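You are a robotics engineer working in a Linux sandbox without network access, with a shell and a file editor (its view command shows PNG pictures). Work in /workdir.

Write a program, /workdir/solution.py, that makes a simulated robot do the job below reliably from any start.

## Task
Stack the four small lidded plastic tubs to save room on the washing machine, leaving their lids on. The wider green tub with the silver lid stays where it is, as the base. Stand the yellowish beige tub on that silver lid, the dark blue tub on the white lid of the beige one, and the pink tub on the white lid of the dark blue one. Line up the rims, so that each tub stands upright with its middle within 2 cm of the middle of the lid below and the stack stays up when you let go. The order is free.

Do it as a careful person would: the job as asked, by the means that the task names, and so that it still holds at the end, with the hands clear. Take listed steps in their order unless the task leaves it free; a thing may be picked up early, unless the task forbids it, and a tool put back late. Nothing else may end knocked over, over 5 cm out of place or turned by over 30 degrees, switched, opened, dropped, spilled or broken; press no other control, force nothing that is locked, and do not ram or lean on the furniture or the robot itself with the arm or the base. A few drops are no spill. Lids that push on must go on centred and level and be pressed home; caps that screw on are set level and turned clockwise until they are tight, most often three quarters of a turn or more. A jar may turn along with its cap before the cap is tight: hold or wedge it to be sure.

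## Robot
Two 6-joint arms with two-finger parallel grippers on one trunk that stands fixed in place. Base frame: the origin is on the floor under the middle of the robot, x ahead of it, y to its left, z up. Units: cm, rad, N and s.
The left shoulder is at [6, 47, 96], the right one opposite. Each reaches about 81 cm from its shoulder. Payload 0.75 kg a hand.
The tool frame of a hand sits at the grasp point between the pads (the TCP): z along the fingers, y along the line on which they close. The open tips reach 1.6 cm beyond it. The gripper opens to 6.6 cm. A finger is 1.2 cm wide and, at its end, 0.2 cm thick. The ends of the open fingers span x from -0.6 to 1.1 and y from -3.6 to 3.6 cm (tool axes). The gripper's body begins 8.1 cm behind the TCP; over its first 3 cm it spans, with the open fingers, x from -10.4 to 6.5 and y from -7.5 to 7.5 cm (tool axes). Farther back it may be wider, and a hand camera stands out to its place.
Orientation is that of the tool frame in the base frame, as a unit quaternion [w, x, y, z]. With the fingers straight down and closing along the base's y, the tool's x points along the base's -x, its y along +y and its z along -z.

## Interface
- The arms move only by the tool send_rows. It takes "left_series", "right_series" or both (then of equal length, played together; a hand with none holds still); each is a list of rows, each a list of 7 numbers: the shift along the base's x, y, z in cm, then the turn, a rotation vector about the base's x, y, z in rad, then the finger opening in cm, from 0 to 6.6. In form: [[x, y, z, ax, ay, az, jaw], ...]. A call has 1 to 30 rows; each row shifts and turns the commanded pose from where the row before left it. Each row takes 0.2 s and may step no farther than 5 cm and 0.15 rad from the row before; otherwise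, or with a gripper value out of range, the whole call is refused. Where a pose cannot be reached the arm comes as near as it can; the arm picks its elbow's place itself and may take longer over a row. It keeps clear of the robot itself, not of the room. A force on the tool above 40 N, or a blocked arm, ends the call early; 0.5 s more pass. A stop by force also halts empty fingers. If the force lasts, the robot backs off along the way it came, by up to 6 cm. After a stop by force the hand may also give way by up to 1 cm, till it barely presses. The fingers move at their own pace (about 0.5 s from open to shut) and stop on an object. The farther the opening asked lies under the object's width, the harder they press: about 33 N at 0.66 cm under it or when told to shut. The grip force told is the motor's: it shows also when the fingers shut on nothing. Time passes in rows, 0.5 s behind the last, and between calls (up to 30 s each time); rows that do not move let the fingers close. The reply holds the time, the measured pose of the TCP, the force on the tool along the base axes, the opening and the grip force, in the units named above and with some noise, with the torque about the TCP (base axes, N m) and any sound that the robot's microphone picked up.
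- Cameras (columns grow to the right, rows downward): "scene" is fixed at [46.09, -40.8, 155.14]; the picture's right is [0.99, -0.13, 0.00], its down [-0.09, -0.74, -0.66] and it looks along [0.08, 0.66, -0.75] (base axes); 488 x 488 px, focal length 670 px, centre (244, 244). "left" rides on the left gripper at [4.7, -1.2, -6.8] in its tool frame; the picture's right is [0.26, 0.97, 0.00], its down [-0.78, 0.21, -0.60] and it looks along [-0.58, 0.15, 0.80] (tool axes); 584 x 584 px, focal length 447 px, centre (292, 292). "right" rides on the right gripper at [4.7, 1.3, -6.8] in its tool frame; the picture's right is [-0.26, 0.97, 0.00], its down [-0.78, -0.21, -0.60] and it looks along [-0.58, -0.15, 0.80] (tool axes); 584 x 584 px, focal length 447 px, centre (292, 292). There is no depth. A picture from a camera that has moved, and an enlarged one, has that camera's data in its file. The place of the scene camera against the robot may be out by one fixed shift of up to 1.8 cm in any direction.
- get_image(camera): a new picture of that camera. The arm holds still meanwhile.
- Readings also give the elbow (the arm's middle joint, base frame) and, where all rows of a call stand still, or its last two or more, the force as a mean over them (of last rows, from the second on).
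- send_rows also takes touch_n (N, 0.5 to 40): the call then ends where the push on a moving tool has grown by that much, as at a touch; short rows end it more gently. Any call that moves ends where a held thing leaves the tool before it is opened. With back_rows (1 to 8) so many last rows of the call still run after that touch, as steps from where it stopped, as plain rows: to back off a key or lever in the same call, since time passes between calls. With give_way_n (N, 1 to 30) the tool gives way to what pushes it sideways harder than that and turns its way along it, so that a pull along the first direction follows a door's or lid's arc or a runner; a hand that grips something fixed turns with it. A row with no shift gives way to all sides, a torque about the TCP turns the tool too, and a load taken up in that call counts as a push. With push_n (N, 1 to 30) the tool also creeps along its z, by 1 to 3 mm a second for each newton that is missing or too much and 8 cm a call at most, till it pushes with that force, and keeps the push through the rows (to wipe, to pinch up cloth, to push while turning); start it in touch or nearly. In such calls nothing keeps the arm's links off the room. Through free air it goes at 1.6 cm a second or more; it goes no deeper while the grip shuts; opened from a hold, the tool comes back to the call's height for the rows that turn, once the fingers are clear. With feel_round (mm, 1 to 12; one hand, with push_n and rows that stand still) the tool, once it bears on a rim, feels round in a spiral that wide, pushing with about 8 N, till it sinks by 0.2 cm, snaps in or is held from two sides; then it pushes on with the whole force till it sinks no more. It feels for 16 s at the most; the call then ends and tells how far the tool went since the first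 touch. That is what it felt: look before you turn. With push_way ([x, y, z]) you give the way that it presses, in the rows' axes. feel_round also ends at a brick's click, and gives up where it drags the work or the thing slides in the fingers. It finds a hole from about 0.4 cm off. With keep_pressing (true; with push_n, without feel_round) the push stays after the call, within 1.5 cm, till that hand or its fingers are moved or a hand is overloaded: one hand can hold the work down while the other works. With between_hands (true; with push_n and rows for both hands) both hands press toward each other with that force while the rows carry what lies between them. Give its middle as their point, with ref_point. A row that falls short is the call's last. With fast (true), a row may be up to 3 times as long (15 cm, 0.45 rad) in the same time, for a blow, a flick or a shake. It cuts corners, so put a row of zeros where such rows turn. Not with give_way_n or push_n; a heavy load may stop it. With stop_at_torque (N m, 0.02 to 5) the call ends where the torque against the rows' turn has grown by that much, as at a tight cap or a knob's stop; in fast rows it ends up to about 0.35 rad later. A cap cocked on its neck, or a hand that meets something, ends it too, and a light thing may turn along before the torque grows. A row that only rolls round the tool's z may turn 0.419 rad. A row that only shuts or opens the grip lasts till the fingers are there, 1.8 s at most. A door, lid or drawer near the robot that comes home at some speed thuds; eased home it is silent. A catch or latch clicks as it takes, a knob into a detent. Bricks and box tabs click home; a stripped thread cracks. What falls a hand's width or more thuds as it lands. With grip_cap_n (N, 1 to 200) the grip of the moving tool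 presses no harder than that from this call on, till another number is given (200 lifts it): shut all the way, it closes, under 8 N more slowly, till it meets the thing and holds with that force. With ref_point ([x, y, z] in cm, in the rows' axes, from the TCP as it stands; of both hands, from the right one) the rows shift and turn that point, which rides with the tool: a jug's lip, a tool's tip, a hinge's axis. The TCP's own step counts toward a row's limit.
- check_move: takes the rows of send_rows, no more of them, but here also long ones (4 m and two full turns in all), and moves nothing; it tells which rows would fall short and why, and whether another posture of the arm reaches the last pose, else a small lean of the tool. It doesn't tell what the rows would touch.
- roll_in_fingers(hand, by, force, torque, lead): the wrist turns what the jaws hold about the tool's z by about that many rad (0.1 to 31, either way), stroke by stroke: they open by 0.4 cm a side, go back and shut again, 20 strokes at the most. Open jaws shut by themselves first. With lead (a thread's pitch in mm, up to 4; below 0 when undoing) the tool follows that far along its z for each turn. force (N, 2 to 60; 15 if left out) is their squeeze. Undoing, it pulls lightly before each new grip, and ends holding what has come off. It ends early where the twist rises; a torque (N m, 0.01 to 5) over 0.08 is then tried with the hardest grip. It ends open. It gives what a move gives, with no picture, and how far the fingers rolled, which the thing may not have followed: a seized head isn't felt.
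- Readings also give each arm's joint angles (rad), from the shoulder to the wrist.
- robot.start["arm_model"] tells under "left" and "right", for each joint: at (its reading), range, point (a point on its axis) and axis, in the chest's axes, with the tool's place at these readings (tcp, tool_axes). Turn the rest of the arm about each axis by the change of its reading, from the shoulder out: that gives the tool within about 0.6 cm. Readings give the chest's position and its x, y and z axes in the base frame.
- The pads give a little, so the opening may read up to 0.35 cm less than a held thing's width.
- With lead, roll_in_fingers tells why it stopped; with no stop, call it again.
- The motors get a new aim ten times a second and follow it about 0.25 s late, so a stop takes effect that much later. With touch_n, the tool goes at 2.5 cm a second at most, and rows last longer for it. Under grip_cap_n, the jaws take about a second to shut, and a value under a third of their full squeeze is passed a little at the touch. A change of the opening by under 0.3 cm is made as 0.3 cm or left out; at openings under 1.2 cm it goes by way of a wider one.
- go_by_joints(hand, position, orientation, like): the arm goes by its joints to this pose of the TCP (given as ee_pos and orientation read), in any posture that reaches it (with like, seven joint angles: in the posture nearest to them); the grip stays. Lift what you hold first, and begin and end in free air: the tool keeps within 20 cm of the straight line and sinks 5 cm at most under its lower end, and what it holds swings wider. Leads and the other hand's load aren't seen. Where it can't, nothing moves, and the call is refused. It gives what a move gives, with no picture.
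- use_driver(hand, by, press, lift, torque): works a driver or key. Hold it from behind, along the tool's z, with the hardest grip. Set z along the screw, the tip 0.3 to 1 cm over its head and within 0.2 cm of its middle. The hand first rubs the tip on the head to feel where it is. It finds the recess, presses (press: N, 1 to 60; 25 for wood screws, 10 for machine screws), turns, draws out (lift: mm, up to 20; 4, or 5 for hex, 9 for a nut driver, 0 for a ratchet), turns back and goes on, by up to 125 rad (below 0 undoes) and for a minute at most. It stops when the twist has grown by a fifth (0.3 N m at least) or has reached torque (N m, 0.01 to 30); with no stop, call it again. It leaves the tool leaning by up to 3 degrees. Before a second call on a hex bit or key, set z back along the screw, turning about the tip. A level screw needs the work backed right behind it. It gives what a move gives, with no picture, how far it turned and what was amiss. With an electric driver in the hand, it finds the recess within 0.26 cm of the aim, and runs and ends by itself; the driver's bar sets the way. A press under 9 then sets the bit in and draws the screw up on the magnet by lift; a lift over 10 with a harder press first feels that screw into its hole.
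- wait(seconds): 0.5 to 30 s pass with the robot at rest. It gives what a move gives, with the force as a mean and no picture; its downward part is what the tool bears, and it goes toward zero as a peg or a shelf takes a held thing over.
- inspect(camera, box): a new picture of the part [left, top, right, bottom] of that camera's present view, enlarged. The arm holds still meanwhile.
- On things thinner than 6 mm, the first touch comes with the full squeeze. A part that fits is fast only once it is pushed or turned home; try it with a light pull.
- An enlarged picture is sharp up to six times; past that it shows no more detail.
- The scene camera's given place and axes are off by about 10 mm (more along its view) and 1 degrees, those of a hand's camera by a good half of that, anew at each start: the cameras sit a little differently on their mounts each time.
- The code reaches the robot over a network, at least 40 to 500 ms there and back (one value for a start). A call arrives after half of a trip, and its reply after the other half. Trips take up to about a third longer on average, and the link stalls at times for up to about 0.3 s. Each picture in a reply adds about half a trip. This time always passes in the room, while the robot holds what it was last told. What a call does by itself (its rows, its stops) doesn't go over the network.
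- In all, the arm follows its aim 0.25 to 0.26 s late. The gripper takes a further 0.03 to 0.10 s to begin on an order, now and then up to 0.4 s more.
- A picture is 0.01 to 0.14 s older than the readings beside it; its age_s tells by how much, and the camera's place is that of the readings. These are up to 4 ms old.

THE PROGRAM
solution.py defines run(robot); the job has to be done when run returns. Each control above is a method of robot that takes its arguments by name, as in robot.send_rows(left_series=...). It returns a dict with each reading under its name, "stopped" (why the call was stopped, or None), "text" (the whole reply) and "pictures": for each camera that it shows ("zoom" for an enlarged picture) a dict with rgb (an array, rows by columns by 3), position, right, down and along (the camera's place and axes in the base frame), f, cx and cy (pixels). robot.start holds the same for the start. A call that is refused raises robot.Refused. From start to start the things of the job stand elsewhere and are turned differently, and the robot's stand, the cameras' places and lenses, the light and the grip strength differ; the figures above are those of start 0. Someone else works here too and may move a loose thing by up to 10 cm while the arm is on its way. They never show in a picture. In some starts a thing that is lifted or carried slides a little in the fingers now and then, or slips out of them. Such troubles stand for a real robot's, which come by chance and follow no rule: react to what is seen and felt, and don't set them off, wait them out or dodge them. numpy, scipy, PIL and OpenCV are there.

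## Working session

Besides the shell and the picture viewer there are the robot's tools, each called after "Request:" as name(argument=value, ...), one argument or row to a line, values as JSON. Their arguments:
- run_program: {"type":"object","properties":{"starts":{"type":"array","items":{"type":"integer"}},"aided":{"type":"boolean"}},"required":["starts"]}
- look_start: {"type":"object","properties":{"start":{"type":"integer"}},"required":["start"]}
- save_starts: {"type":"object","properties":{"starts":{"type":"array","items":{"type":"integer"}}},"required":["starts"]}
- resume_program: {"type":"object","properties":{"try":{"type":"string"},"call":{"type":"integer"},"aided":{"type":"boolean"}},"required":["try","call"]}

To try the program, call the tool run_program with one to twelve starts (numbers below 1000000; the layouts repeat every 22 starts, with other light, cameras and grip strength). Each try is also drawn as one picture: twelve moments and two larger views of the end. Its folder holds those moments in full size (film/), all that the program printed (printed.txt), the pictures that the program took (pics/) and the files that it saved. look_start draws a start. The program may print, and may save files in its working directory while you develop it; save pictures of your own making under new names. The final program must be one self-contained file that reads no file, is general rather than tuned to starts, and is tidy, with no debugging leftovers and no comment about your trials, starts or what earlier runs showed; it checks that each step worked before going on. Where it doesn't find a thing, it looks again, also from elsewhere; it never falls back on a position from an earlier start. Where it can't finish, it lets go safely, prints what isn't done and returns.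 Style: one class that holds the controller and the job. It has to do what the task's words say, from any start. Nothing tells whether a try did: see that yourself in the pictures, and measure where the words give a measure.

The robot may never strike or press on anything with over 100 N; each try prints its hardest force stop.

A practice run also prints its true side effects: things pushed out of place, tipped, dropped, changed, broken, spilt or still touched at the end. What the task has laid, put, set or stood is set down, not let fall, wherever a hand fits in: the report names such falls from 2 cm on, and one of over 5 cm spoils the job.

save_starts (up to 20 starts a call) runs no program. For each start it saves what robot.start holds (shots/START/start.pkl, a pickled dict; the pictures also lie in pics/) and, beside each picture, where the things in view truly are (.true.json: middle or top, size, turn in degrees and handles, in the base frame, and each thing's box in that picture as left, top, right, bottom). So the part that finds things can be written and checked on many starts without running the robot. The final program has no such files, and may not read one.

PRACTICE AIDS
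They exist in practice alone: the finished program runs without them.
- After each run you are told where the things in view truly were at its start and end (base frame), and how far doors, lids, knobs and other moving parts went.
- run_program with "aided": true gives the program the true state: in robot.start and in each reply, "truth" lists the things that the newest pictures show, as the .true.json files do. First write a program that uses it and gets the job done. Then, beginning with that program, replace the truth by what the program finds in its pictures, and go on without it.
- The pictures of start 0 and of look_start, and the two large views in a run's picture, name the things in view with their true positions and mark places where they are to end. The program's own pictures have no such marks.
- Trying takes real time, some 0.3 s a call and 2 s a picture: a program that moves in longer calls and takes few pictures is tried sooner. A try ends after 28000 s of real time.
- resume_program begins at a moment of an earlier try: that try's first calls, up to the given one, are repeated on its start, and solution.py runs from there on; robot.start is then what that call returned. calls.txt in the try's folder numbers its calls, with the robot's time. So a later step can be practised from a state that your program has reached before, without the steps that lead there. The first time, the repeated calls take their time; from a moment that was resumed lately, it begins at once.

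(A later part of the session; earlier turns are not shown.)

Request:
run_program(
  starts=[88005],
  aided=true,
)

```text
start 88005: the program ran to its end; ended at 502 s after 248 calls; force stops 1, the hardest at 40 N; side effects: none; picture: runs/030_start88005/film.png
truly, at the start (base frame, cm): body butter jar middle [55.0, -6.2, 87.5], turned 90.0 degrees; clay mask lid middle [57.0, 6.8, 89.8], turned 90.0 degrees; night cream jar middle [55.0, 19.8, 87.0], turned 90.0 degrees; body butter lid middle [55.0, -6.2, 90.8], turned 90.0 degrees; sugar scrub jar middle [45.0, 1.8, 87.0], turned 90.0 degrees; night cream lid middle [55.0, 19.8, 89.8], turned 90.0 degrees; sugar scrub lid middle [45.0, 1.8, 89.8], turned 90.0 degrees; tumble dryer start button middle [35.0, 32.5, 76.0], slid to -0.0 (shut 0.0, open 0.2); clay mask jar middle [57.0, 6.8, 87.0], turned 90.0 degrees; washing machine soap drawer middle [45.3, 13.6, 77.0], slid to 0.0 (shut 0.0, open 20.0); washing machine program dial middle [36.2, -4.5, 77.6], turned to -0.0 degrees (shut 0.0, open 315.0); tumble dryer power button middle [35.0, 43.0, 76.0], slid to -0.0 (shut 0.0, open 0.2)
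truly, at the end (base frame, cm): body butter jar middle [57.0, 6.9, 93.0], turned 97.0 degrees; clay mask lid middle [57.0, 6.8, 89.8], turned 90.0 degrees; night cream jar middle [56.8, 6.9, 99.0], turned 82.0 degrees; body butter lid middle [57.0, 6.9, 96.3], turned 97.0 degrees; sugar scrub jar middle [56.7, 6.9, 104.4], turned 100.0 degrees; night cream lid middle [56.8, 6.9, 101.7], turned 82.0 degrees; dosing cup middle [44.6, -19.2, 88.5], turned 90.0 degrees; sugar scrub lid middle [56.7, 6.9, 107.2], turned 100.0 degrees; washing machine program dial middle [36.2, -4.5, 77.6], turned to -0.0 degrees (shut 0.0, open 315.0); jug of liquid wash middle [64.6, -19.2, 91.5], turned -90.0 degrees; washing machine soap drawer middle [45.3, 13.6, 77.0], slid to 0.0 (shut 0.0, open 20.0); clay mask jar middle [57.0, 6.8, 87.0], turned 90.0 degrees
truly, parts that move: tumble dryer start button slides from 0 (shut) to 2 (open) mm: -0 at the start, -0 to -0 on the way, -0 at the end; washing machine soap drawer slides from 0 (shut) to 200 (open) mm: 0 at the start, 0 to 0 on the way, 0 at the end; washing machine program dial turns from 0 (shut) to 315 (open) degrees: -0 at the start, -0 to -0 on the way, -0 at the end; tumble dryer power button slides from 0 (shut) to 2 (open) mm: -0 at the start, -0 to -0 on the way, -0 at the end; washing machine power button slides from 0 (shut) to 2 (open) mm: -0 at the start, -0 to -0 on the way, -0 at the end; washing machine start button slides from 0 (shut) to 2 (open) mm: -0 at the start, -0 to -0 on the way, -0 at the end; limescale remover spray trigger turns from 0 (shut) to 20 (open) degrees: -0 at the start, -0 to -0 on the way, -0 at the end; glass cleaner spray trigger turns from 0 (shut) to 20 (open) degrees: -0 at the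 start, -0 to -0 on the way, -0 at the end
Setback: the pink tub has slid in the fingers.
Setback: the left arm's move is cut short: stopped in row 6 (left hand): the force on the tool passed its limit at 40 N (the readings are from after the stop); the commanded pose is now the measured one.
Setback: the pink tub has slid in the fingers.
The tubs are stacked, 0.2, 0.2, 0.2 cm off the middles of the lids below.
```

```bash
cd /workdir; cp dev/main.py solution.py; grep -E "PLAN|STOP|PRINT" runs/030_start88005/trace.txt | cut -c1-200; echo; grep -B12 -A8 "STOP" runs/030_start88005/trace.txt | cut -c1-230; tail -2 runs/030_start88005/trace.txt
```

```text
[22] PLAN beige green : pink -> None left tilt 41.0 risk 1.0 goal [44.8, 8.5, 85.0] cpu 10.7
[37] PRINT Setback: the pink tub has slid in the fingers.
[50] PLAN beige green : pink -> None left tilt 41.0 risk 1.0 goal [44.8, 8.5, 85.0] cpu 9.7
[88] PLAN beige green : beige -> green left tilt 47.0 risk 3.03 goal [56.7, 7.0, 90.5] cpu 0.1
[108] STOP stopped in row 6 (left hand): the force on the tool passed its limit at 40 N (the readings are from after the stop); the commanded pose is now the measured one | ['t: 228.0', 'stops so far:
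[108] PRINT Setback: the left arm's move is cut short: stopped in row 6 (left hand): the force on the tool passed its limit at 40 N (the readings are from after the stop); the commanded pose is now th
[125] PLAN beige green : beige -> green left tilt 47.0 risk 2.93 goal [56.7, 7.0, 90.5] cpu 0.1
[159] PLAN blue beige : blue -> beige left tilt 53.0 risk 1.5 goal [56.6, 7.1, 97.0] cpu 0.1
[191] PLAN pink blue : pink -> blue left tilt 53.0 risk 1.5 goal [56.5, 7.1, 102.5] cpu 0.1
[210] PRINT Setback: the pink tub has slid in the fingers.
[218] PLAN pink blue : pink -> blue left tilt 53.0 risk 1.5 goal [56.5, 7.1, 102.4] cpu 0.1
[248] PRINT The tubs are stacked, 0.2, 0.2, 0.2 cm off the middles of the lids below.

[98] look left beige e[-0.3, 0.2, 0.0] | be(0.96 0.86 0.88 d0.04 a0.5) 
[100] move left t 214.9 [54.7, -6.1, 88.8] err(rad,lat,z) [0.02, -0.04, 0.14] lean [-0.0, 0.0] q [0.82, 0.98, 0.77, -0.01, 0.58, 0.0] F [1.5, -0.5, 5.5] w 6.6
[101] look left beige e[-0.3, 0.2, 0.0] | be(0.99 0.91 0.68 d0.07 a1.3) 
[102] jaw left 0.0 5.85 17.3 F [4.9, -6.6, 5.9]
[103] look left beige[54.7, -6.1, 85.0] e[-0.4, 0.2, 0.0] | be(0.99 0.85 0.60 d0.11 a1.2) 
[103]     hold [0.14, -0.0, -0.07] tilt 46.3 side -0.2 lean [-0.6, 0.6] w 5.85
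[104] move left t 221.4 [54.7, -6.1, 87.0] err(rad,lat,z) [0.01, -0.05, 0.06] lean [0.1, 0.2] q [0.82, 0.98, 0.7, 0.0, 0.66, 0.0] F [-17.1, 16.2, -0.2] w 5.85
[105] look left beige[54.6, -6.1, 87.2] e[-0.4, 0.3, 0.1] tilt1 | be(1.00 0.77 0.60 d0.11 a0.5) 
[105]     hold [0.13, -0.0, -0.14] tilt 46.2 side -0.1 lean [0.1, 0.4] w 5.85
[106] move left t 225.2 [54.7, -6.1, 93.5] err(rad,lat,z) [-0.01, 0.15, -1.19] lean [-0.3, 0.1] q [0.82, 0.97, 0.54, -0.0, 0.83, 0.0] F [14.3, -14.9, 3.8] w 5.85
[107] look left beige[54.8, -6.0, 92.3] e[-0.4, 0.3, 0.1] tilt1 | be(1.00 0.98 0.61 d0.06 a1.1) 
[107]     hold [0.11, 0.03, -0.11] tilt 45.7 side -0.2 lean [-0.7, 0.4] w 5.85
[108] STOP stopped in row 6 (left hand): the force on the tool passed its limit at 40 N (the readings are from after the stop); the commanded pose is now the measured one | ['t: 228.0', 'stops so far: 1, the hardest at 40 N']
[108] move left t 228.0 [56.5, 7.2, 93.5] err(rad,lat,z) [8.34, -10.16, 3.11] lean [-1.4, 1.5] q [0.82, 0.94, 0.47, -0.0, 0.91, 0.0] F [-3.8, 4.8, -1.8] w 5.85
[108] PRINT Setback: the left arm's move is cut short: stopped in row 6 (left hand): the force on the tool passed its limit at 40 N (the readings are from after the stop); the commanded pose is now the measured one.
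[110] move left t 235.1 [54.6, -5.8, 88.0] err(rad,lat,z) [-0.08, 0.06, 0.43] lean [-0.1, 0.4] q [0.82, 0.95, 0.7, 0.0, 0.69, -0.0] F [4.5, -6.3, 5.9] w 5.85
[111] look left beige[54.5, -5.7, 88.4] e[-0.4, 0.3, 0.2] tilt1 | be(1.00 0.83 0.60 d0.15 a0.1) 
[111]     hold [0.22, 0.02, -0.08] tilt 45.4 side -0.2 lean [-0.3, 0.5] w 5.85
[112] look right beige[54.5, -5.7, 88.2] e[-0.4, 0.2, 0.0] tilt1; blue e[-0.3, 0.2, 0.0]; pink e[-0.3, 0.2, 0.0] | be(0.92 1.00 0.61 d0.19 a1.7) bl(0.87 0.91 0.95 d0.25 a0.9) pi(0.92 0.98 1.00 d0.09 a0.5) 
[112]     hold [0.21, 0.02, -0.03] tilt 46.1 side -0.1 lean [0.3, -0.0] w 5.85
[113] joint left t 238.9 [54.6, -5.9, 90.4] err [-0.07, -0.02, 0.47] q [0.82, 0.96, 0.73, 0.01, 0.65, -0.0] F [4.3, -3.3, 4.3] w 5.85
[248] lag left [[0.03, 1.06, 0.49, 0.0, 0.16, 0.29], [0.06, 0.56, 0.52, 0.0, 0.2, 0.16]] joints [0.5, -0.1, 0.4, -1.5, -0.6, 2.2]
[248] lag right [[-0.04, 0.91, 0.38, 0.0, 0.03, 0.01], [0.16, 0.66, 0.34, 0.0, 0.04, 0.04]] joints [-0.7, -0.1, 0.3, 1.9, 0.8, -2.0]
```

```bash
cd /workdir && cmp solution.py dev/main.py && echo same && wc -l solution.py && ls
```

```text
same
1174 solution.py
dev
pics
runs
shots
solution.py
start0
```

Request:
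run_program(
  starts=[88011,88012,88013,88014,88015,88016,88017,88018,88019,88020,88021],
)

```text
start 88011: the program ran to its end; ended at 241 s after 160 calls; force stops 0; side effects: none; picture: runs/031_start88011/film.png
truly, at the start (base frame, cm): body butter jar middle [60.1, -20.0, 87.5], turned 90.0 degrees; clay mask lid middle [62.1, -7.0, 89.8], turned 90.0 degrees; night cream jar middle [60.1, 6.0, 87.0], turned 90.0 degrees; body butter lid middle [60.1, -20.0, 90.8], turned 90.0 degrees; sugar scrub jar middle [50.1, -12.0, 87.0], turned 90.0 degrees; night cream lid middle [60.1, 6.0, 89.8], turned 90.0 degrees; sugar scrub lid middle [50.1, -12.0, 89.8], turned 90.0 degrees; dosing cup middle [49.7, -33.0, 88.5], turned 90.0 degrees; washing machine program dial middle [36.2, -14.5, 77.6], turned to -0.0 degrees (shut 0.0, open 315.0); washing machine power button middle [37.0, -30.0, 76.0], slid to -0.0 (shut 0.0, open 0.2); washing machine start button middle [37.0, -40.5, 76.0], slid to -0.0 (shut 0.0, open 0.2); washing machine soap drawer middle [45.3, 3.6, 77.0], slid to 0.0 (shut 0.0, open 20.0); clay mask jar middle [62.1, -7.0, 87.0], turned 90.0 degrees; tumble dryer start button middle [35.0, 22.5, 76.0], slid to -0.0 (shut 0.0, open 0.2); jug of liquid wash middle [69.7, -33.0, 91.5], turned -90.0 degrees; tumble dryer power button middle [35.0, 33.0, 76.0], slid to -0.0 (shut 0.0, open 0.2)
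truly, at the end (base frame, cm): body butter jar middle [62.1, -6.9, 93.0], turned 100.0 degrees; clay mask lid middle [62.1, -7.0, 89.8], turned 90.0 degrees; night cream jar middle [61.7, -6.9, 99.0], turned 70.0 degrees; body butter lid middle [62.1, -6.9, 96.3], turned 100.0 degrees; sugar scrub jar middle [61.5, -6.9, 104.4], turned 89.0 degrees; night cream lid middle [61.7, -6.9, 101.7], turned 70.0 degrees; dosing cup middle [49.7, -33.0, 88.5], turned 90.0 degrees; sugar scrub lid middle [61.5, -6.9, 107.2], turned 89.0 degrees; washing machine soap drawer middle [45.3, 3.6, 77.0], slid to 0.0 (shut 0.0, open 20.0); clay mask jar middle [62.1, -7.0, 87.0], turned 90.0 degrees; jug of liquid wash middle [69.7, -33.0, 91.5], turned -90.0 degrees; glass cleaner spray trigger middle [80.6, 10.7, 107.5], turned to -0.0 degrees (shut 0.0, open 20.0); glass cleaner spray middle [80.6, 7.0, 98.5], turned -90.0 degrees
truly, parts that move: washing machine program dial turns from 0 (shut) to 315 (open) degrees: -0 at the start, -0 to -0 on the way, -0 at the end; washing machine power button slides from 0 (shut) to 2 (open) mm: -0 at the start, -0 to -0 on the way, -0 at the end; washing machine start button slides from 0 (shut) to 2 (open) mm: -0 at the start, -0 to -0 on the way, -0 at the end; washing machine soap drawer slides from 0 (shut) to 200 (open) mm: 0 at the start, 0 to 0 on the way, 0 at the end; tumble dryer start button slides from 0 (shut) to 2 (open) mm: -0 at the start, -0 to -0 on the way, -0 at the end; tumble dryer power button slides from 0 (shut) to 2 (open) mm: -0 at the start, -0 to -0 on the way, -0 at the end; glass cleaner spray trigger turns from 0 (shut) to 20 (open) degrees: -0 at the start, -0 to -0 on the way, -0 at the end; limescale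 remover spray trigger turns from 0 (shut) to 20 (open) degrees: -0 at the start, -0 to -0 on the way, -0 at the end
The tubs are stacked, 0.0, 0.4, 0.1 cm off the middles of the lids below.

start 88012: the program ran to its end; ended at 236 s after 144 calls; force stops 0; side effects: none; picture: runs/031_start88012/film.png
truly, at the start (base frame, cm): body butter jar middle [55.0, -14.6, 87.5], turned 90.0 degrees; clay mask lid middle [57.0, -1.6, 89.8], turned 90.0 degrees; night cream jar middle [55.0, 11.4, 87.0], turned 90.0 degrees; body butter lid middle [55.0, -14.6, 90.8], turned 90.0 degrees; sugar scrub jar middle [45.0, -6.6, 87.0], turned 90.0 degrees; night cream lid middle [55.0, 11.4, 89.8], turned 90.0 degrees; sugar scrub lid middle [45.0, -6.6, 89.8], turned 90.0 degrees; dosing cup middle [44.6, -27.6, 88.5], turned 90.0 degrees; washing machine power button middle [37.0, -20.0, 76.0], slid to -0.0 (shut 0.0, open 0.2); washing machine program dial middle [36.2, -4.5, 77.6], turned to -0.0 degrees (shut 0.0, open 315.0); washing machine start button middle [37.0, -30.5, 76.0], slid to -0.0 (shut 0.0, open 0.2); clay mask jar middle [57.0, -1.6, 87.0], turned 90.0 degrees; washing machine soap drawer middle [45.3, 13.6, 77.0], slid to 0.0 (shut 0.0, open 20.0); jug of liquid wash middle [64.6, -27.6, 91.5], turned -90.0 degrees; tumble dryer start button middle [35.0, 32.5, 76.0], slid to -0.0 (shut 0.0, open 0.2)
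truly, at the end (base frame, cm): body butter jar middle [57.2, -1.9, 93.0], turned 97.0 degrees; clay mask lid middle [57.1, -1.5, 89.8], turned 90.0 degrees; night cream jar middle [56.8, -2.4, 99.0], turned 83.0 degrees; body butter lid middle [57.2, -1.9, 96.3], turned 97.0 degrees; sugar scrub jar middle [56.9, -2.6, 104.4], turned 86.0 degrees; night cream lid middle [56.8, -2.4, 101.7], turned 83.0 degrees; dosing cup middle [44.6, -27.6, 88.5], turned 90.0 degrees; sugar scrub lid middle [56.9, -2.6, 107.2], turned 86.0 degrees; washing machine soap drawer middle [45.3, 13.6, 77.0], slid to 0.0 (shut 0.0, open 20.0); washing machine program dial middle [36.2, -4.5, 77.6], turned to -0.0 degrees (shut 0.0, open 315.0); jug of liquid wash middle [64.6, -27.6, 91.5], turned -90.0 degrees; clay mask jar middle [57.1, -1.5, 87.0], turned 90.0 degrees
truly, parts that move: washing machine power button slides from 0 (shut) to 2 (open) mm: -0 at the start, -0 to -0 on the way, -0 at the end; washing machine program dial turns from 0 (shut) to 315 (open) degrees: -0 at the start, -0 to -0 on the way, -0 at the end; washing machine start button slides from 0 (shut) to 2 (open) mm: -0 at the start, -0 to -0 on the way, -0 at the end; washing machine soap drawer slides from 0 (shut) to 200 (open) mm: 0 at the start, 0 to 0 on the way, 0 at the end; tumble dryer start button slides from 0 (shut) to 2 (open) mm: -0 at the start, -0 to -0 on the way, -0 at the end; tumble dryer power button slides from 0 (shut) to 2 (open) mm: -0 at the start, -0 to -0 on the way, -0 at the end; tumble dryer program dial turns from 0 (shut) to 315 (open) degrees: -0 at the start, -0 to -0 on the way, -0 at the end; tumble dryer water tank slides from 0 (shut) to 200 (open) mm: 0 at the start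, 0 to 0 on the way, 0 at the end
The tubs are stacked, 0.3, 0.5, 0.2 cm off the middles of the lids below.

start 88013: the program ran to its end; ended at 262 s after 158 calls; force stops 0; side effects: none; picture: runs/031_start88013/film.png
truly, at the start (base frame, cm): body butter jar middle [55.0, -4.5, 87.5], turned 90.0 degrees; clay mask lid middle [57.0, 8.5, 89.8], turned 90.0 degrees; night cream jar middle [55.0, 21.5, 87.0], turned 90.0 degrees; body butter lid middle [55.0, -4.5, 90.8], turned 90.0 degrees; sugar scrub jar middle [45.0, 3.5, 87.0], turned 90.0 degrees; night cream lid middle [55.0, 21.5, 89.8], turned 90.0 degrees; dosing cup middle [44.6, -17.5, 88.5], turned 90.0 degrees; sugar scrub lid middle [45.0, 3.5, 89.8], turned 90.0 degrees; washing machine power button middle [37.0, -10.0, 76.0], slid to -0.0 (shut 0.0, open 0.2); washing machine start button middle [37.0, -20.5, 76.0], slid to -0.0 (shut 0.0, open 0.2); washing machine program dial middle [36.2, 5.5, 77.6], turned to -0.0 degrees (shut 0.0, open 315.0); jug of liquid wash middle [64.6, -17.5, 91.5], turned -90.0 degrees; clay mask jar middle [57.0, 8.5, 87.0], turned 90.0 degrees; washing machine soap drawer middle [45.3, 23.6, 77.0], slid to 0.0 (shut 0.0, open 20.0); tumble dryer start button middle [35.0, 42.5, 76.0], slid to -0.0 (shut 0.0, open 0.2)
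truly, at the end (base frame, cm): body butter jar middle [56.8, 8.4, 93.0], turned 100.0 degrees; clay mask lid middle [57.0, 8.5, 89.8], turned 90.0 degrees; night cream jar middle [56.8, 8.5, 99.0], turned 78.0 degrees; body butter lid middle [56.8, 8.4, 96.3], turned 100.0 degrees; sugar scrub jar middle [56.8, 8.2, 104.4], turned 99.0 degrees; night cream lid middle [56.8, 8.5, 101.7], turned 78.0 degrees; dosing cup middle [44.6, -17.5, 88.5], turned 90.0 degrees; sugar scrub lid middle [56.8, 8.2, 107.2], turned 99.0 degrees; washing machine soap drawer middle [45.3, 23.6, 77.0], slid to 0.0 (shut 0.0, open 20.0); washing machine power button middle [37.0, -10.0, 76.0], slid to -0.0 (shut 0.0, open 0.2); jug of liquid wash middle [64.6, -17.5, 91.5], turned -90.0 degrees; clay mask jar middle [57.0, 8.5, 87.0], turned 90.0 degrees; washing machine program dial middle [36.2, 5.5, 77.6], turned to -0.0 degrees (shut 0.0, open 315.0)
truly, parts that move: washing machine power button slides from 0 (shut) to 2 (open) mm: -0 at the start, -0 to -0 on the way, -0 at the end; washing machine start button slides from 0 (shut) to 2 (open) mm: -0 at the start, -0 to -0 on the way, -0 at the end; washing machine program dial turns from 0 (shut) to 315 (open) degrees: -0 at the start, -0 to -0 on the way, -0 at the end; washing machine soap drawer slides from 0 (shut) to 200 (open) mm: 0 at the start, 0 to 0 on the way, 0 at the end; tumble dryer start button slides from 0 (shut) to 2 (open) mm: -0 at the start, -0 to -0 on the way, -0 at the end; tumble dryer power button slides from 0 (shut) to 2 (open) mm: -0 at the start, -0 to -0 on the way, -0 at the end; tap spout turns from 0 (shut) to 60 (open) degrees: 0 at the start, 0 to 0 on the way, 0 at the end; limescale remover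 spray trigger turns from 0 (shut) to 20 (open) degrees: -0 at the start, -0 to -0 on the way, -0 at the end
The tubs are stacked, 0.2, 0.1, 0.3 cm off the middles of the lids below.

start 88014: the program ran to its end; ended at 266 s after 155 calls; force stops 0; side effects: none; picture: runs/031_start88014/film.png
truly, at the start (base frame, cm): body butter jar middle [50.1, -10.0, 87.5], turned 90.0 degrees; clay mask lid middle [52.1, 3.0, 89.8], turned 90.0 degrees; night cream jar middle [50.1, 16.0, 87.0], turned 90.0 degrees; body butter lid middle [50.1, -10.0, 90.8], turned 90.0 degrees; sugar scrub jar middle [40.1, -2.0, 87.0], turned 90.0 degrees; night cream lid middle [50.1, 16.0, 89.8], turned 90.0 degrees; sugar scrub lid middle [40.1, -2.0, 89.8], turned 90.0 degrees; clay mask jar middle [52.1, 3.0, 87.0], turned 90.0 degrees; washing machine soap drawer middle [45.3, 13.6, 77.0], slid to 0.0 (shut 0.0, open 20.0); washing machine program dial middle [36.2, -4.5, 77.6], turned to -0.0 degrees (shut 0.0, open 315.0); tumble dryer start button middle [35.0, 32.5, 76.0], slid to -0.0 (shut 0.0, open 0.2); dosing cup middle [39.7, -23.0, 88.5], turned 90.0 degrees
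truly, at the end (base frame, cm): body butter jar middle [52.0, 2.9, 93.0], turned 92.0 degrees; clay mask lid middle [52.1, 3.0, 89.8], turned 90.0 degrees; night cream jar middle [52.2, 3.0, 99.0], turned 81.0 degrees; body butter lid middle [52.0, 2.9, 96.3], turned 92.0 degrees; sugar scrub jar middle [52.5, 3.2, 104.4], turned 98.0 degrees; night cream lid middle [52.2, 3.0, 101.7], turned 81.0 degrees; dosing cup middle [39.7, -23.0, 88.5], turned 90.0 degrees; sugar scrub lid middle [52.5, 3.2, 107.2], turned 98.0 degrees; washing machine power button middle [37.0, -20.0, 76.0], slid to -0.0 (shut 0.0, open 0.2); jug of liquid wash middle [59.7, -23.0, 91.5], turned -90.0 degrees; washing machine program dial middle [36.2, -4.5, 77.6], turned to -0.0 degrees (shut 0.0, open 315.0); washing machine soap drawer middle [45.3, 13.6, 77.0], slid to 0.0 (shut 0.0, open 20.0); clay mask jar middle [52.1, 3.0, 87.0], turned 90.0 degrees
truly, parts that move: washing machine soap drawer slides from 0 (shut) to 200 (open) mm: 0 at the start, 0 to 0 on the way, 0 at the end; washing machine program dial turns from 0 (shut) to 315 (open) degrees: -0 at the start, -0 to -0 on the way, -0 at the end; tumble dryer start button slides from 0 (shut) to 2 (open) mm: -0 at the start, -0 to -0 on the way, -0 at the end; tumble dryer program dial turns from 0 (shut) to 315 (open) degrees: -0 at the start, -0 to -0 on the way, -0 at the end; tumble dryer power button slides from 0 (shut) to 2 (open) mm: -0 at the start, -0 to -0 on the way, -0 at the end; tap spout turns from 0 (shut) to 60 (open) degrees: 0 at the start, 0 to 0 on the way, 0 at the end; washing machine power button slides from 0 (shut) to 2 (open) mm: -0 at the start, -0 to -0 on the way, -0 at the end; washing machine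 start button slides from 0 (shut) to 2 (open) mm: -0 at the start, -0 to -0 on the way, -0 at the end
The tubs are stacked, 0.2, 0.2, 0.4 cm off the middles of the lids below.

start 88015: the program ran to its end; ended at 333 s after 165 calls; force stops 0; side effects: none; picture: runs/031_start88015/film.png
truly, at the start (base frame, cm): body butter jar middle [60.0, -13.7, 87.5], turned 90.0 degrees; clay mask lid middle [62.0, -0.7, 89.8], turned 90.0 degrees; night cream jar middle [60.0, 12.3, 87.0], turned 90.0 degrees; body butter lid middle [60.0, -13.7, 90.8], turned 90.0 degrees; sugar scrub jar middle [50.0, -5.7, 87.0], turned 90.0 degrees; night cream lid middle [60.0, 12.3, 89.8], turned 90.0 degrees; sugar scrub lid middle [50.0, -5.7, 89.8], turned 90.0 degrees; washing machine program dial middle [41.2, 0.5, 77.6], turned to -0.0 degrees (shut 0.0, open 315.0); washing machine soap drawer middle [50.3, 18.6, 77.0], slid to 0.0 (shut 0.0, open 20.0); clay mask jar middle [62.0, -0.7, 87.0], turned 90.0 degrees; washing machine power button middle [42.0, -15.0, 76.0], slid to -0.0 (shut 0.0, open 0.2); tumble dryer start button middle [40.0, 37.5, 76.0], slid to -0.0 (shut 0.0, open 0.2)
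truly, at the end (base frame, cm): body butter jar middle [61.9, -1.1, 93.0], turned 102.0 degrees; clay mask lid middle [62.2, -0.5, 89.8], turned 89.0 degrees; night cream jar middle [61.2, -1.2, 99.0], turned 88.0 degrees; body butter lid middle [61.9, -1.1, 96.3], turned 102.0 degrees; sugar scrub jar middle [61.1, -1.5, 104.4], turned 83.0 degrees; night cream lid middle [61.2, -1.2, 101.7], turned 88.0 degrees; dosing cup middle [49.6, -26.7, 88.5], turned 90.0 degrees; sugar scrub lid middle [61.1, -1.5, 107.2], turned 83.0 degrees; washing machine power button middle [42.0, -15.0, 76.0], slid to -0.0 (shut 0.0, open 0.2); washing machine soap drawer middle [50.3, 18.6, 77.0], slid to 0.0 (shut 0.0, open 20.0); washing machine program dial middle [41.2, 0.5, 77.6], turned to -0.0 degrees (shut 0.0, open 315.0); jug of liquid wash middle [69.6, -26.7, 91.5], turned -90.0 degrees; clay mask jar middle [62.2, -0.5, 87.0], turned 89.0 degrees
truly, parts that move: washing machine program dial turns from 0 (shut) to 315 (open) degrees: -0 at the start, -0 to -0 on the way, -0 at the end; washing machine soap drawer slides from 0 (shut) to 200 (open) mm: 0 at the start, 0 to 0 on the way, 0 at the end; washing machine power button slides from 0 (shut) to 2 (open) mm: -0 at the start, -0 to -0 on the way, -0 at the end; tumble dryer start button slides from 0 (shut) to 2 (open) mm: -0 at the start, -0 to -0 on the way, -0 at the end; tumble dryer program dial turns from 0 (shut) to 315 (open) degrees: -0 at the start, -0 to -0 on the way, -0 at the end; glass cleaner spray trigger turns from 0 (shut) to 20 (open) degrees: -0 at the start, -0 to -0 on the way, -0 at the end; tumble dryer power button slides from 0 (shut) to 2 (open) mm: -0 at the start, -0 to -0 on the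 way, -0 at the end; washing machine start button slides from 0 (shut) to 2 (open) mm: -0 at the start, -0 to -0 on the way, -0 at the end
Setback: the pink tub has slid in the fingers.
The tubs are stacked, 0.6, 0.7, 0.4 cm off the middles of the lids below.

start 88016: the program ran to its end; ended at 255 s after 162 calls; force stops 0; side effects: none; picture: runs/031_start88016/film.png
truly, at the start (base frame, cm): body butter jar middle [50.9, -5.0, 87.5], turned 90.0 degrees; clay mask lid middle [52.9, 8.0, 89.8], turned 90.0 degrees; night cream jar middle [50.9, 21.0, 87.0], turned 90.0 degrees; body butter lid middle [50.9, -5.0, 90.8], turned 90.0 degrees; sugar scrub jar middle [40.9, 3.0, 87.0], turned 90.0 degrees; night cream lid middle [50.9, 21.0, 89.8], turned 90.0 degrees; sugar scrub lid middle [40.9, 3.0, 89.8], turned 90.0 degrees; dosing cup middle [40.5, -18.0, 88.5], turned 90.0 degrees; clay mask jar middle [52.9, 8.0, 87.0], turned 90.0 degrees; washing machine soap drawer middle [45.3, 18.6, 77.0], slid to 0.0 (shut 0.0, open 20.0); washing machine program dial middle [36.2, 0.5, 77.6], turned to -0.0 degrees (shut 0.0, open 315.0); washing machine power button middle [37.0, -15.0, 76.0], slid to -0.0 (shut 0.0, open 0.2); tumble dryer start button middle [35.0, 37.5, 76.0], slid to -0.0 (shut 0.0, open 0.2); washing machine start button middle [37.0, -25.5, 76.0], slid to -0.0 (shut 0.0, open 0.2); jug of liquid wash middle [60.5, -18.0, 91.5], turned -90.0 degrees
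truly, at the end (base frame, cm): body butter jar middle [52.8, 8.1, 93.0], turned 96.0 degrees; clay mask lid middle [52.9, 8.0, 89.8], turned 90.0 degrees; night cream jar middle [52.8, 8.1, 99.0], turned 80.0 degrees; body butter lid middle [52.8, 8.1, 96.3], turned 96.0 degrees; sugar scrub jar middle [52.7, 8.2, 104.4], turned 103.0 degrees; night cream lid middle [52.8, 8.1, 101.7], turned 80.0 degrees; dosing cup middle [40.5, -18.0, 88.5], turned 90.0 degrees; sugar scrub lid middle [52.7, 8.2, 107.2], turned 103.0 degrees; jug of liquid wash middle [60.5, -18.0, 91.5], turned -90.0 degrees; washing machine power button middle [37.0, -15.0, 76.0], slid to -0.0 (shut 0.0, open 0.2); washing machine program dial middle [36.2, 0.5, 77.6], turned to -0.0 degrees (shut 0.0, open 315.0); washing machine soap drawer middle [45.3, 18.6, 77.0], slid to 0.0 (shut 0.0, open 20.0); clay mask jar middle [52.9, 8.0, 87.0], turned 90.0 degrees
truly, parts that move: washing machine soap drawer slides from 0 (shut) to 200 (open) mm: 0 at the start, 0 to 0 on the way, 0 at the end; washing machine program dial turns from 0 (shut) to 315 (open) degrees: -0 at the start, -0 to -0 on the way, -0 at the end; washing machine power button slides from 0 (shut) to 2 (open) mm: -0 at the start, -0 to -0 on the way, -0 at the end; tumble dryer start button slides from 0 (shut) to 2 (open) mm: -0 at the start, -0 to -0 on the way, -0 at the end; washing machine start button slides from 0 (shut) to 2 (open) mm: -0 at the start, -0 to -0 on the way, -0 at the end; tumble dryer program dial turns from 0 (shut) to 315 (open) degrees: -0 at the start, -0 to -0 on the way, -0 at the end; tumble dryer power button slides from 0 (shut) to 2 (open) mm: -0 at the start, -0 to -0 on the way, -0 at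 the end; limescale remover spray trigger turns from 0 (shut) to 20 (open) degrees: -0 at the start, -0 to -0 on the way, -0 at the end
The tubs are stacked, 0.2, 0.0, 0.1 cm off the middles of the lids below.

start 88017: the program ran to its end; ended at 273 s after 162 calls; force stops 0; side effects: none; picture: runs/031_start88017/film.png
truly, at the start (base frame, cm): body butter jar middle [55.0, -4.1, 87.5], turned 90.0 degrees; clay mask lid middle [57.0, 8.9, 89.8], turned 90.0 degrees; night cream jar middle [55.0, 21.9, 87.0], turned 90.0 degrees; body butter lid middle [55.0, -4.1, 90.8], turned 90.0 degrees; sugar scrub jar middle [45.0, 3.9, 87.0], turned 90.0 degrees; night cream lid middle [55.0, 21.9, 89.8], turned 90.0 degrees; dosing cup middle [44.6, -17.1, 88.5], turned 90.0 degrees; sugar scrub lid middle [45.0, 3.9, 89.8], turned 90.0 degrees; washing machine program dial middle [36.2, -4.5, 77.6], turned to -0.0 degrees (shut 0.0, open 315.0); washing machine power button middle [37.0, -20.0, 76.0], slid to -0.0 (shut 0.0, open 0.2); jug of liquid wash middle [64.6, -17.1, 91.5], turned -90.0 degrees; washing machine start button middle [37.0, -30.5, 76.0], slid to -0.0 (shut 0.0, open 0.2); clay mask jar middle [57.0, 8.9, 87.0], turned 90.0 degrees; tumble dryer start button middle [35.0, 32.5, 76.0], slid to -0.0 (shut 0.0, open 0.2); washing machine soap drawer middle [45.3, 13.6, 77.0], slid to 0.0 (shut 0.0, open 20.0); tumble dryer power button middle [35.0, 43.0, 76.0], slid to -0.0 (shut 0.0, open 0.2)
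truly, at the end (base frame, cm): body butter jar middle [57.2, 8.7, 93.0], turned 99.0 degrees; clay mask lid middle [57.0, 8.9, 89.8], turned 90.0 degrees; night cream jar middle [56.9, 8.8, 99.0], turned 80.0 degrees; body butter lid middle [57.2, 8.7, 96.3], turned 99.0 degrees; sugar scrub jar middle [56.9, 8.7, 104.4], turned 100.0 degrees; night cream lid middle [56.9, 8.8, 101.7], turned 80.0 degrees; dosing cup middle [44.6, -17.1, 88.5], turned 90.0 degrees; sugar scrub lid middle [56.9, 8.7, 107.2], turned 100.0 degrees; washing machine program dial middle [36.2, -4.5, 77.6], turned to -0.0 degrees (shut 0.0, open 315.0); jug of liquid wash middle [64.6, -17.1, 91.5], turned -90.0 degrees; washing machine soap drawer middle [45.3, 13.6, 77.0], slid to 0.0 (shut 0.0, open 20.0); clay mask jar middle [57.0, 8.9, 87.0], turned 90.0 degrees
truly, parts that move: washing machine program dial turns from 0 (shut) to 315 (open) degrees: -0 at the start, -0 to -0 on the way, -0 at the end; washing machine power button slides from 0 (shut) to 2 (open) mm: -0 at the start, -0 to -0 on the way, -0 at the end; washing machine start button slides from 0 (shut) to 2 (open) mm: -0 at the start, -0 to -0 on the way, -0 at the end; tumble dryer start button slides from 0 (shut) to 2 (open) mm: -0 at the start, -0 to -0 on the way, -0 at the end; washing machine soap drawer slides from 0 (shut) to 200 (open) mm: 0 at the start, 0 to 0 on the way, 0 at the end; tumble dryer power button slides from 0 (shut) to 2 (open) mm: -0 at the start, -0 to -0 on the way, -0 at the end; tumble dryer program dial turns from 0 (shut) to 315 (open) degrees: -0 at the start, -0 to -0 on the way, -0 at the end; limescale remover spray trigger turns from 0 (shut) to 20 (open) degrees: -0 at the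 start, -0 to -0 on the way, -0 at the end
The tubs are stacked, 0.3, 0.4, 0.1 cm off the middles of the lids below.

start 88018: the program ran to its end; ended at 598 s after 313 calls; force stops 0; side effects: none; picture: runs/031_start88018/film.png
truly, at the start (base frame, cm): body butter jar middle [62.9, -10.0, 87.5], turned 90.0 degrees; clay mask lid middle [64.9, 3.0, 89.8], turned 90.0 degrees; night cream jar middle [62.9, 16.0, 87.0], turned 90.0 degrees; body butter lid middle [62.9, -10.0, 90.8], turned 90.0 degrees; sugar scrub jar middle [52.9, -2.0, 87.0], turned 90.0 degrees; night cream lid middle [62.9, 16.0, 89.8], turned 90.0 degrees; sugar scrub lid middle [52.9, -2.0, 89.8], turned 90.0 degrees; washing machine soap drawer middle [45.3, 13.6, 77.0], slid to 0.0 (shut 0.0, open 20.0); washing machine program dial middle [36.2, -4.5, 77.6], turned to -0.0 degrees (shut 0.0, open 315.0); tumble dryer start button middle [35.0, 32.5, 76.0], slid to -0.0 (shut 0.0, open 0.2); clay mask jar middle [64.9, 3.0, 87.0], turned 90.0 degrees; tap spout middle [76.5, -70.0, 113.0], turned to 0.0 degrees (shut 0.0, open 60.0)
truly, at the end (base frame, cm): body butter jar middle [64.9, 3.2, 93.0], turned 110.0 degrees; clay mask lid middle [64.9, 3.0, 89.8], turned 90.0 degrees; night cream jar middle [64.4, 2.9, 99.0], turned 85.0 degrees; body butter lid middle [64.9, 3.2, 96.3], turned 110.0 degrees; sugar scrub jar middle [64.0, 2.9, 104.4], turned 101.0 degrees; night cream lid middle [64.4, 2.9, 101.7], turned 85.0 degrees; dosing cup middle [52.5, -23.0, 88.5], turned 90.0 degrees; sugar scrub lid middle [64.0, 2.9, 107.2], turned 101.0 degrees; washing machine soap drawer middle [45.3, 13.6, 77.0], slid to 0.0 (shut 0.0, open 20.0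); clay mask jar middle [64.9, 3.0, 87.0], turned 90.0 degrees; jug of liquid wash middle [72.5, -23.0, 91.5], turned -90.0 degrees; glass cleaner spray trigger middle [80.6, 20.7, 107.5], turned to -0.0 degrees (shut 0.0, open 20.0); glass cleaner spray middle [80.6, 17.0, 98.5], turned -90.0 degrees; limescale remover spray trigger middle [80.6, 4.7, 107.5], turned to -0.0 degrees (shut 0.0, open 20.0)
truly, parts that move: washing machine soap drawer slides from 0 (shut) to 200 (open) mm: 0 at the start, 0 to 0 on the way, 0 at the end; washing machine program dial turns from 0 (shut) to 315 (open) degrees: -0 at the start, -0 to -0 on the way, -0 at the end; tumble dryer start button slides from 0 (shut) to 2 (open) mm: -0 at the start, -0 to -0 on the way, -0 at the end; tap spout turns from 0 (shut) to 60 (open) degrees: 0 at the start, 0 to 0 on the way, 0 at the end; glass cleaner spray trigger turns from 0 (shut) to 20 (open) degrees: -0 at the start, -0 to -0 on the way, -0 at the end; tumble dryer power button slides from 0 (shut) to 2 (open) mm: -0 at the start, -0 to -0 on the way, -0 at the end; limescale remover spray trigger turns from 0 (shut) to 20 (open) degrees: -0 at the start, -0 to -0 on the way, -0 at the end; washing machine power button slides from 0 (shut) to 2 (open) mm: -0 at the start, -0 to -0 on the way, -0 at the end
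Setback: the left arm's move is cut short: stopped in row 6 (left hand): the held thing left the tool; the commanded pose is now the measured one.
Setback: the pink tub has slid in the fingers.
The tubs are stacked, 0.2, 0.7, 0.4 cm off the middles of the lids below.

start 88019: the program ran to its end; ended at 358 s after 227 calls; force stops 0; side effects: none; picture: runs/031_start88019/film.png
truly, at the start (base frame, cm): body butter jar middle [59.6, -10.0, 87.5], turned 90.0 degrees; clay mask lid middle [61.6, 3.0, 89.8], turned 90.0 degrees; night cream jar middle [59.6, 16.0, 87.0], turned 90.0 degrees; body butter lid middle [59.6, -10.0, 90.8], turned 90.0 degrees; sugar scrub jar middle [49.6, -2.0, 87.0], turned 90.0 degrees; night cream lid middle [59.6, 16.0, 89.8], turned 90.0 degrees; sugar scrub lid middle [49.6, -2.0, 89.8], turned 90.0 degrees; washing machine soap drawer middle [45.3, 13.6, 77.0], slid to 0.0 (shut 0.0, open 20.0); dosing cup middle [49.2, -23.0, 88.5], turned 90.0 degrees; tumble dryer start button middle [35.0, 32.5, 76.0], slid to -0.0 (shut 0.0, open 0.2); washing machine program dial middle [36.2, -4.5, 77.6], turned to -0.0 degrees (shut 0.0, open 315.0); washing machine power button middle [37.0, -20.0, 76.0], slid to -0.0 (shut 0.0, open 0.2); clay mask jar middle [61.6, 3.0, 87.0], turned 90.0 degrees; washing machine start button middle [37.0, -30.5, 76.0], slid to -0.0 (shut 0.0, open 0.2)
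truly, at the end (base frame, cm): body butter jar middle [61.5, 3.2, 93.0], turned 112.0 degrees; clay mask lid middle [61.6, 3.0, 89.8], turned 90.0 degrees; night cream jar middle [61.5, 3.3, 99.0], turned 81.0 degrees; body butter lid middle [61.5, 3.2, 96.3], turned 112.0 degrees; sugar scrub jar middle [61.4, 3.5, 104.4], turned 99.0 degrees; night cream lid middle [61.5, 3.3, 101.7], turned 81.0 degrees; dosing cup middle [49.2, -23.0, 88.5], turned 90.0 degrees; sugar scrub lid middle [61.4, 3.5, 107.2], turned 99.0 degrees; washing machine soap drawer middle [45.3, 13.6, 77.0], slid to 0.0 (shut 0.0, open 20.0); washing machine program dial middle [36.2, -4.5, 77.6], turned to -0.0 degrees (shut 0.0, open 315.0); jug of liquid wash middle [69.2, -23.0, 91.5], turned -90.0 degrees; clay mask jar middle [61.6, 3.0, 87.0], turned 90.0 degrees; glass cleaner spray trigger middle [80.6, 20.7, 107.5], turned to -0.0 degrees (shut 0.0, open 20.0)
truly, parts that move: washing machine soap drawer slides from 0 (shut) to 200 (open) mm: 0 at the start, 0 to 0 on the way, 0 at the end; tumble dryer start button slides from 0 (shut) to 2 (open) mm: -0 at the start, -0 to -0 on the way, -0 at the end; washing machine program dial turns from 0 (shut) to 315 (open) degrees: -0 at the start, -0 to -0 on the way, -0 at the end; washing machine power button slides from 0 (shut) to 2 (open) mm: -0 at the start, -0 to -0 on the way, -0 at the end; washing machine start button slides from 0 (shut) to 2 (open) mm: -0 at the start, -0 to -0 on the way, -0 at the end; tumble dryer program dial turns from 0 (shut) to 315 (open) degrees: -0 at the start, -0 to -0 on the way, -0 at the end; tumble dryer power button slides from 0 (shut) to 2 (open) mm: -0 at the start, -0 to -0 on the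 way, -0 at the end; glass cleaner spray trigger turns from 0 (shut) to 20 (open) degrees: -0 at the start, -0 to -0 on the way, -0 at the end
Setback: the fingers do not get round the pink tub.
The tubs are stacked, 0.3, 0.1, 0.2 cm off the middles of the lids below.

start 88020: the program ran to its end; ended at 482 s after 271 calls; force stops 0; side effects: none; picture: runs/031_start88020/film.png
truly, at the start (base frame, cm): body butter jar middle [62.5, -10.0, 87.5], turned 90.0 degrees; clay mask lid middle [64.5, 3.0, 89.8], turned 90.0 degrees; night cream jar middle [62.5, 16.0, 87.0], turned 90.0 degrees; body butter lid middle [62.5, -10.0, 90.8], turned 90.0 degrees; sugar scrub jar middle [52.5, -2.0, 87.0], turned 90.0 degrees; night cream lid middle [62.5, 16.0, 89.8], turned 90.0 degrees; sugar scrub lid middle [52.5, -2.0, 89.8], turned 90.0 degrees; washing machine soap drawer middle [45.3, 13.6, 77.0], slid to 0.0 (shut 0.0, open 20.0); washing machine program dial middle [36.2, -4.5, 77.6], turned to -0.0 degrees (shut 0.0, open 315.0); tumble dryer start button middle [35.0, 32.5, 76.0], slid to -0.0 (shut 0.0, open 0.2); clay mask jar middle [64.5, 3.0, 87.0], turned 90.0 degrees
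truly, at the end (base frame, cm): body butter jar middle [64.1, 3.2, 93.0], turned 115.0 degrees; clay mask lid middle [64.6, 2.9, 89.8], turned 90.0 degrees; night cream jar middle [64.0, 3.0, 99.0], turned 81.0 degrees; body butter lid middle [64.1, 3.2, 96.3], turned 115.0 degrees; sugar scrub jar middle [63.6, 3.2, 104.4], turned 100.0 degrees; night cream lid middle [64.0, 3.0, 101.7], turned 81.0 degrees; dosing cup middle [52.1, -23.0, 88.5], turned 90.0 degrees; sugar scrub lid middle [63.6, 3.2, 107.2], turned 100.0 degrees; washing machine soap drawer middle [45.3, 13.6, 77.0], slid to 0.0 (shut 0.0, open 20.0); washing machine program dial middle [36.2, -4.5, 77.6], turned to -0.0 degrees (shut 0.0, open 315.0); jug of liquid wash middle [72.1, -23.0, 91.5], turned -90.0 degrees; clay mask jar middle [64.6, 2.9, 87.0], turned 90.0 degrees; glass cleaner spray trigger middle [80.6, 20.7, 107.5], turned to -0.0 degrees (shut 0.0, open 20.0); glass cleaner spray middle [80.6, 17.0, 98.5], turned -90.0 degrees; limescale remover spray trigger middle [80.6, 4.7, 107.5], turned to -0.0 degrees (shut 0.0, open 20.0)
truly, parts that move: washing machine soap drawer slides from 0 (shut) to 200 (open) mm: 0 at the start, 0 to 0 on the way, 0 at the end; washing machine program dial turns from 0 (shut) to 315 (open) degrees: -0 at the start, -0 to -0 on the way, -0 at the end; tumble dryer start button slides from 0 (shut) to 2 (open) mm: -0 at the start, -0 to -0 on the way, -0 at the end; tumble dryer program dial turns from 0 (shut) to 315 (open) degrees: -0 at the start, -0 to -0 on the way, -0 at the end; glass cleaner spray trigger turns from 0 (shut) to 20 (open) degrees: -0 at the start, -0 to -0 on the way, -0 at the end; tumble dryer power button slides from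 0 (shut) to 2 (open) mm: -0 at the start, -0 to -0 on the way, -0 at the end; limescale remover spray trigger turns from 0 (shut) to 20 (open) degrees: -0 at the start, -0 to -0 on the way, -0 at the end; washing machine power button slides from 0 (shut) to 2 (open) mm: -0 at the start, -0 to -0 on the way, -0 at the end
Setback: the beige tub has slid in the fingers.
The tubs are stacked, 0.5, 0.2, 0.5 cm off the middles of the lids below.

start 88021: the program ran to its end; ended at 743 s after 390 calls; force stops 0; side effects: none; picture: runs/031_start88021/film.png
truly, at the start (base frame, cm): body butter jar middle [62.5, -10.0, 87.5], turned 90.0 degrees; clay mask lid middle [64.5, 3.0, 89.8], turned 90.0 degrees; night cream jar middle [62.5, 16.0, 87.0], turned 90.0 degrees; body butter lid middle [62.5, -10.0, 90.8], turned 90.0 degrees; sugar scrub jar middle [52.5, -2.0, 87.0], turned 90.0 degrees; night cream lid middle [62.5, 16.0, 89.8], turned 90.0 degrees; sugar scrub lid middle [52.5, -2.0, 89.8], turned 90.0 degrees; washing machine soap drawer middle [45.3, 13.6, 77.0], slid to 0.0 (shut 0.0, open 20.0); tumble dryer start button middle [35.0, 32.5, 76.0], slid to -0.0 (shut 0.0, open 0.2); washing machine program dial middle [36.2, -4.5, 77.6], turned to -0.0 degrees (shut 0.0, open 315.0); clay mask jar middle [64.5, 3.0, 87.0], turned 90.0 degrees
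truly, at the end (base frame, cm): body butter jar middle [64.7, 3.2, 93.0], turned 116.0 degrees; clay mask lid middle [64.6, 3.0, 89.8], turned 90.0 degrees; night cream jar middle [64.3, 3.3, 99.0], turned 87.0 degrees; body butter lid middle [64.7, 3.2, 96.3], turned 116.0 degrees; sugar scrub jar middle [64.1, 3.3, 104.4], turned 99.0 degrees; night cream lid middle [64.3, 3.3, 101.7], turned 87.0 degrees; dosing cup middle [52.1, -23.0, 88.5], turned 90.0 degrees; sugar scrub lid middle [64.1, 3.3, 107.2], turned 99.0 degrees; washing machine soap drawer middle [45.3, 13.6, 77.0], slid to 0.0 (shut 0.0, open 20.0); washing machine program dial middle [36.2, -4.5, 77.6], turned to -0.0 degrees (shut 0.0, open 315.0); clay mask jar middle [64.6, 3.0, 87.0], turned 90.0 degrees; jug of liquid wash middle [72.1, -23.0, 91.5], turned -90.0 degrees; glass cleaner spray trigger middle [80.6, 20.7, 107.5], turned to -0.0 degrees (shut 0.0, open 20.0); glass cleaner spray middle [80.6, 17.0, 98.5], turned -90.0 degrees; limescale remover spray trigger middle [80.6, 4.7, 107.5], turned to -0.0 degrees (shut 0.0, open 20.0)
truly, parts that move: washing machine soap drawer slides from 0 (shut) to 200 (open) mm: 0 at the start, 0 to 0 on the way, 0 at the end; tumble dryer start button slides from 0 (shut) to 2 (open) mm: -0 at the start, -0 to -0 on the way, -0 at the end; washing machine program dial turns from 0 (shut) to 315 (open) degrees: -0 at the start, -0 to -0 on the way, -0 at the end; tumble dryer power button slides from 0 (shut) to 2 (open) mm: -0 at the start, -0 to -0 on the way, -0 at the end; glass cleaner spray trigger turns from 0 (shut) to 20 (open) degrees: -0 at the start, -0 to -0 on the way, -0 at the end; limescale remover spray trigger turns from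 0 (shut) to 20 (open) degrees: -0 at the start, -0 to -0 on the way, -0 at the end; washing machine power button slides from 0 (shut) to 2 (open) mm: -0 at the start, -0 to -0 on the way, -0 at the end; washing machine start button slides from 0 (shut) to 2 (open) mm: -0 at the start, -0 to -0 on the way, -0 at the end
Setback: the beige tub has slid in the fingers.
Setback: the left arm's move is cut short: stopped in row 6 (left hand): the held thing left the tool; the commanded pose is now the measured one.
Setback: the blue tub has slid in the fingers.
Setback: the left arm's move is cut short: stopped in row 10 (left hand): the held thing left the tool; the commanded pose is now the measured one.
Setback: the pink tub has slid in the fingers.
Setback: the place for the pink tub is out of reach.
The tubs are stacked, 0.3, 0.4, 0.2 cm off the middles of the lids below.
```

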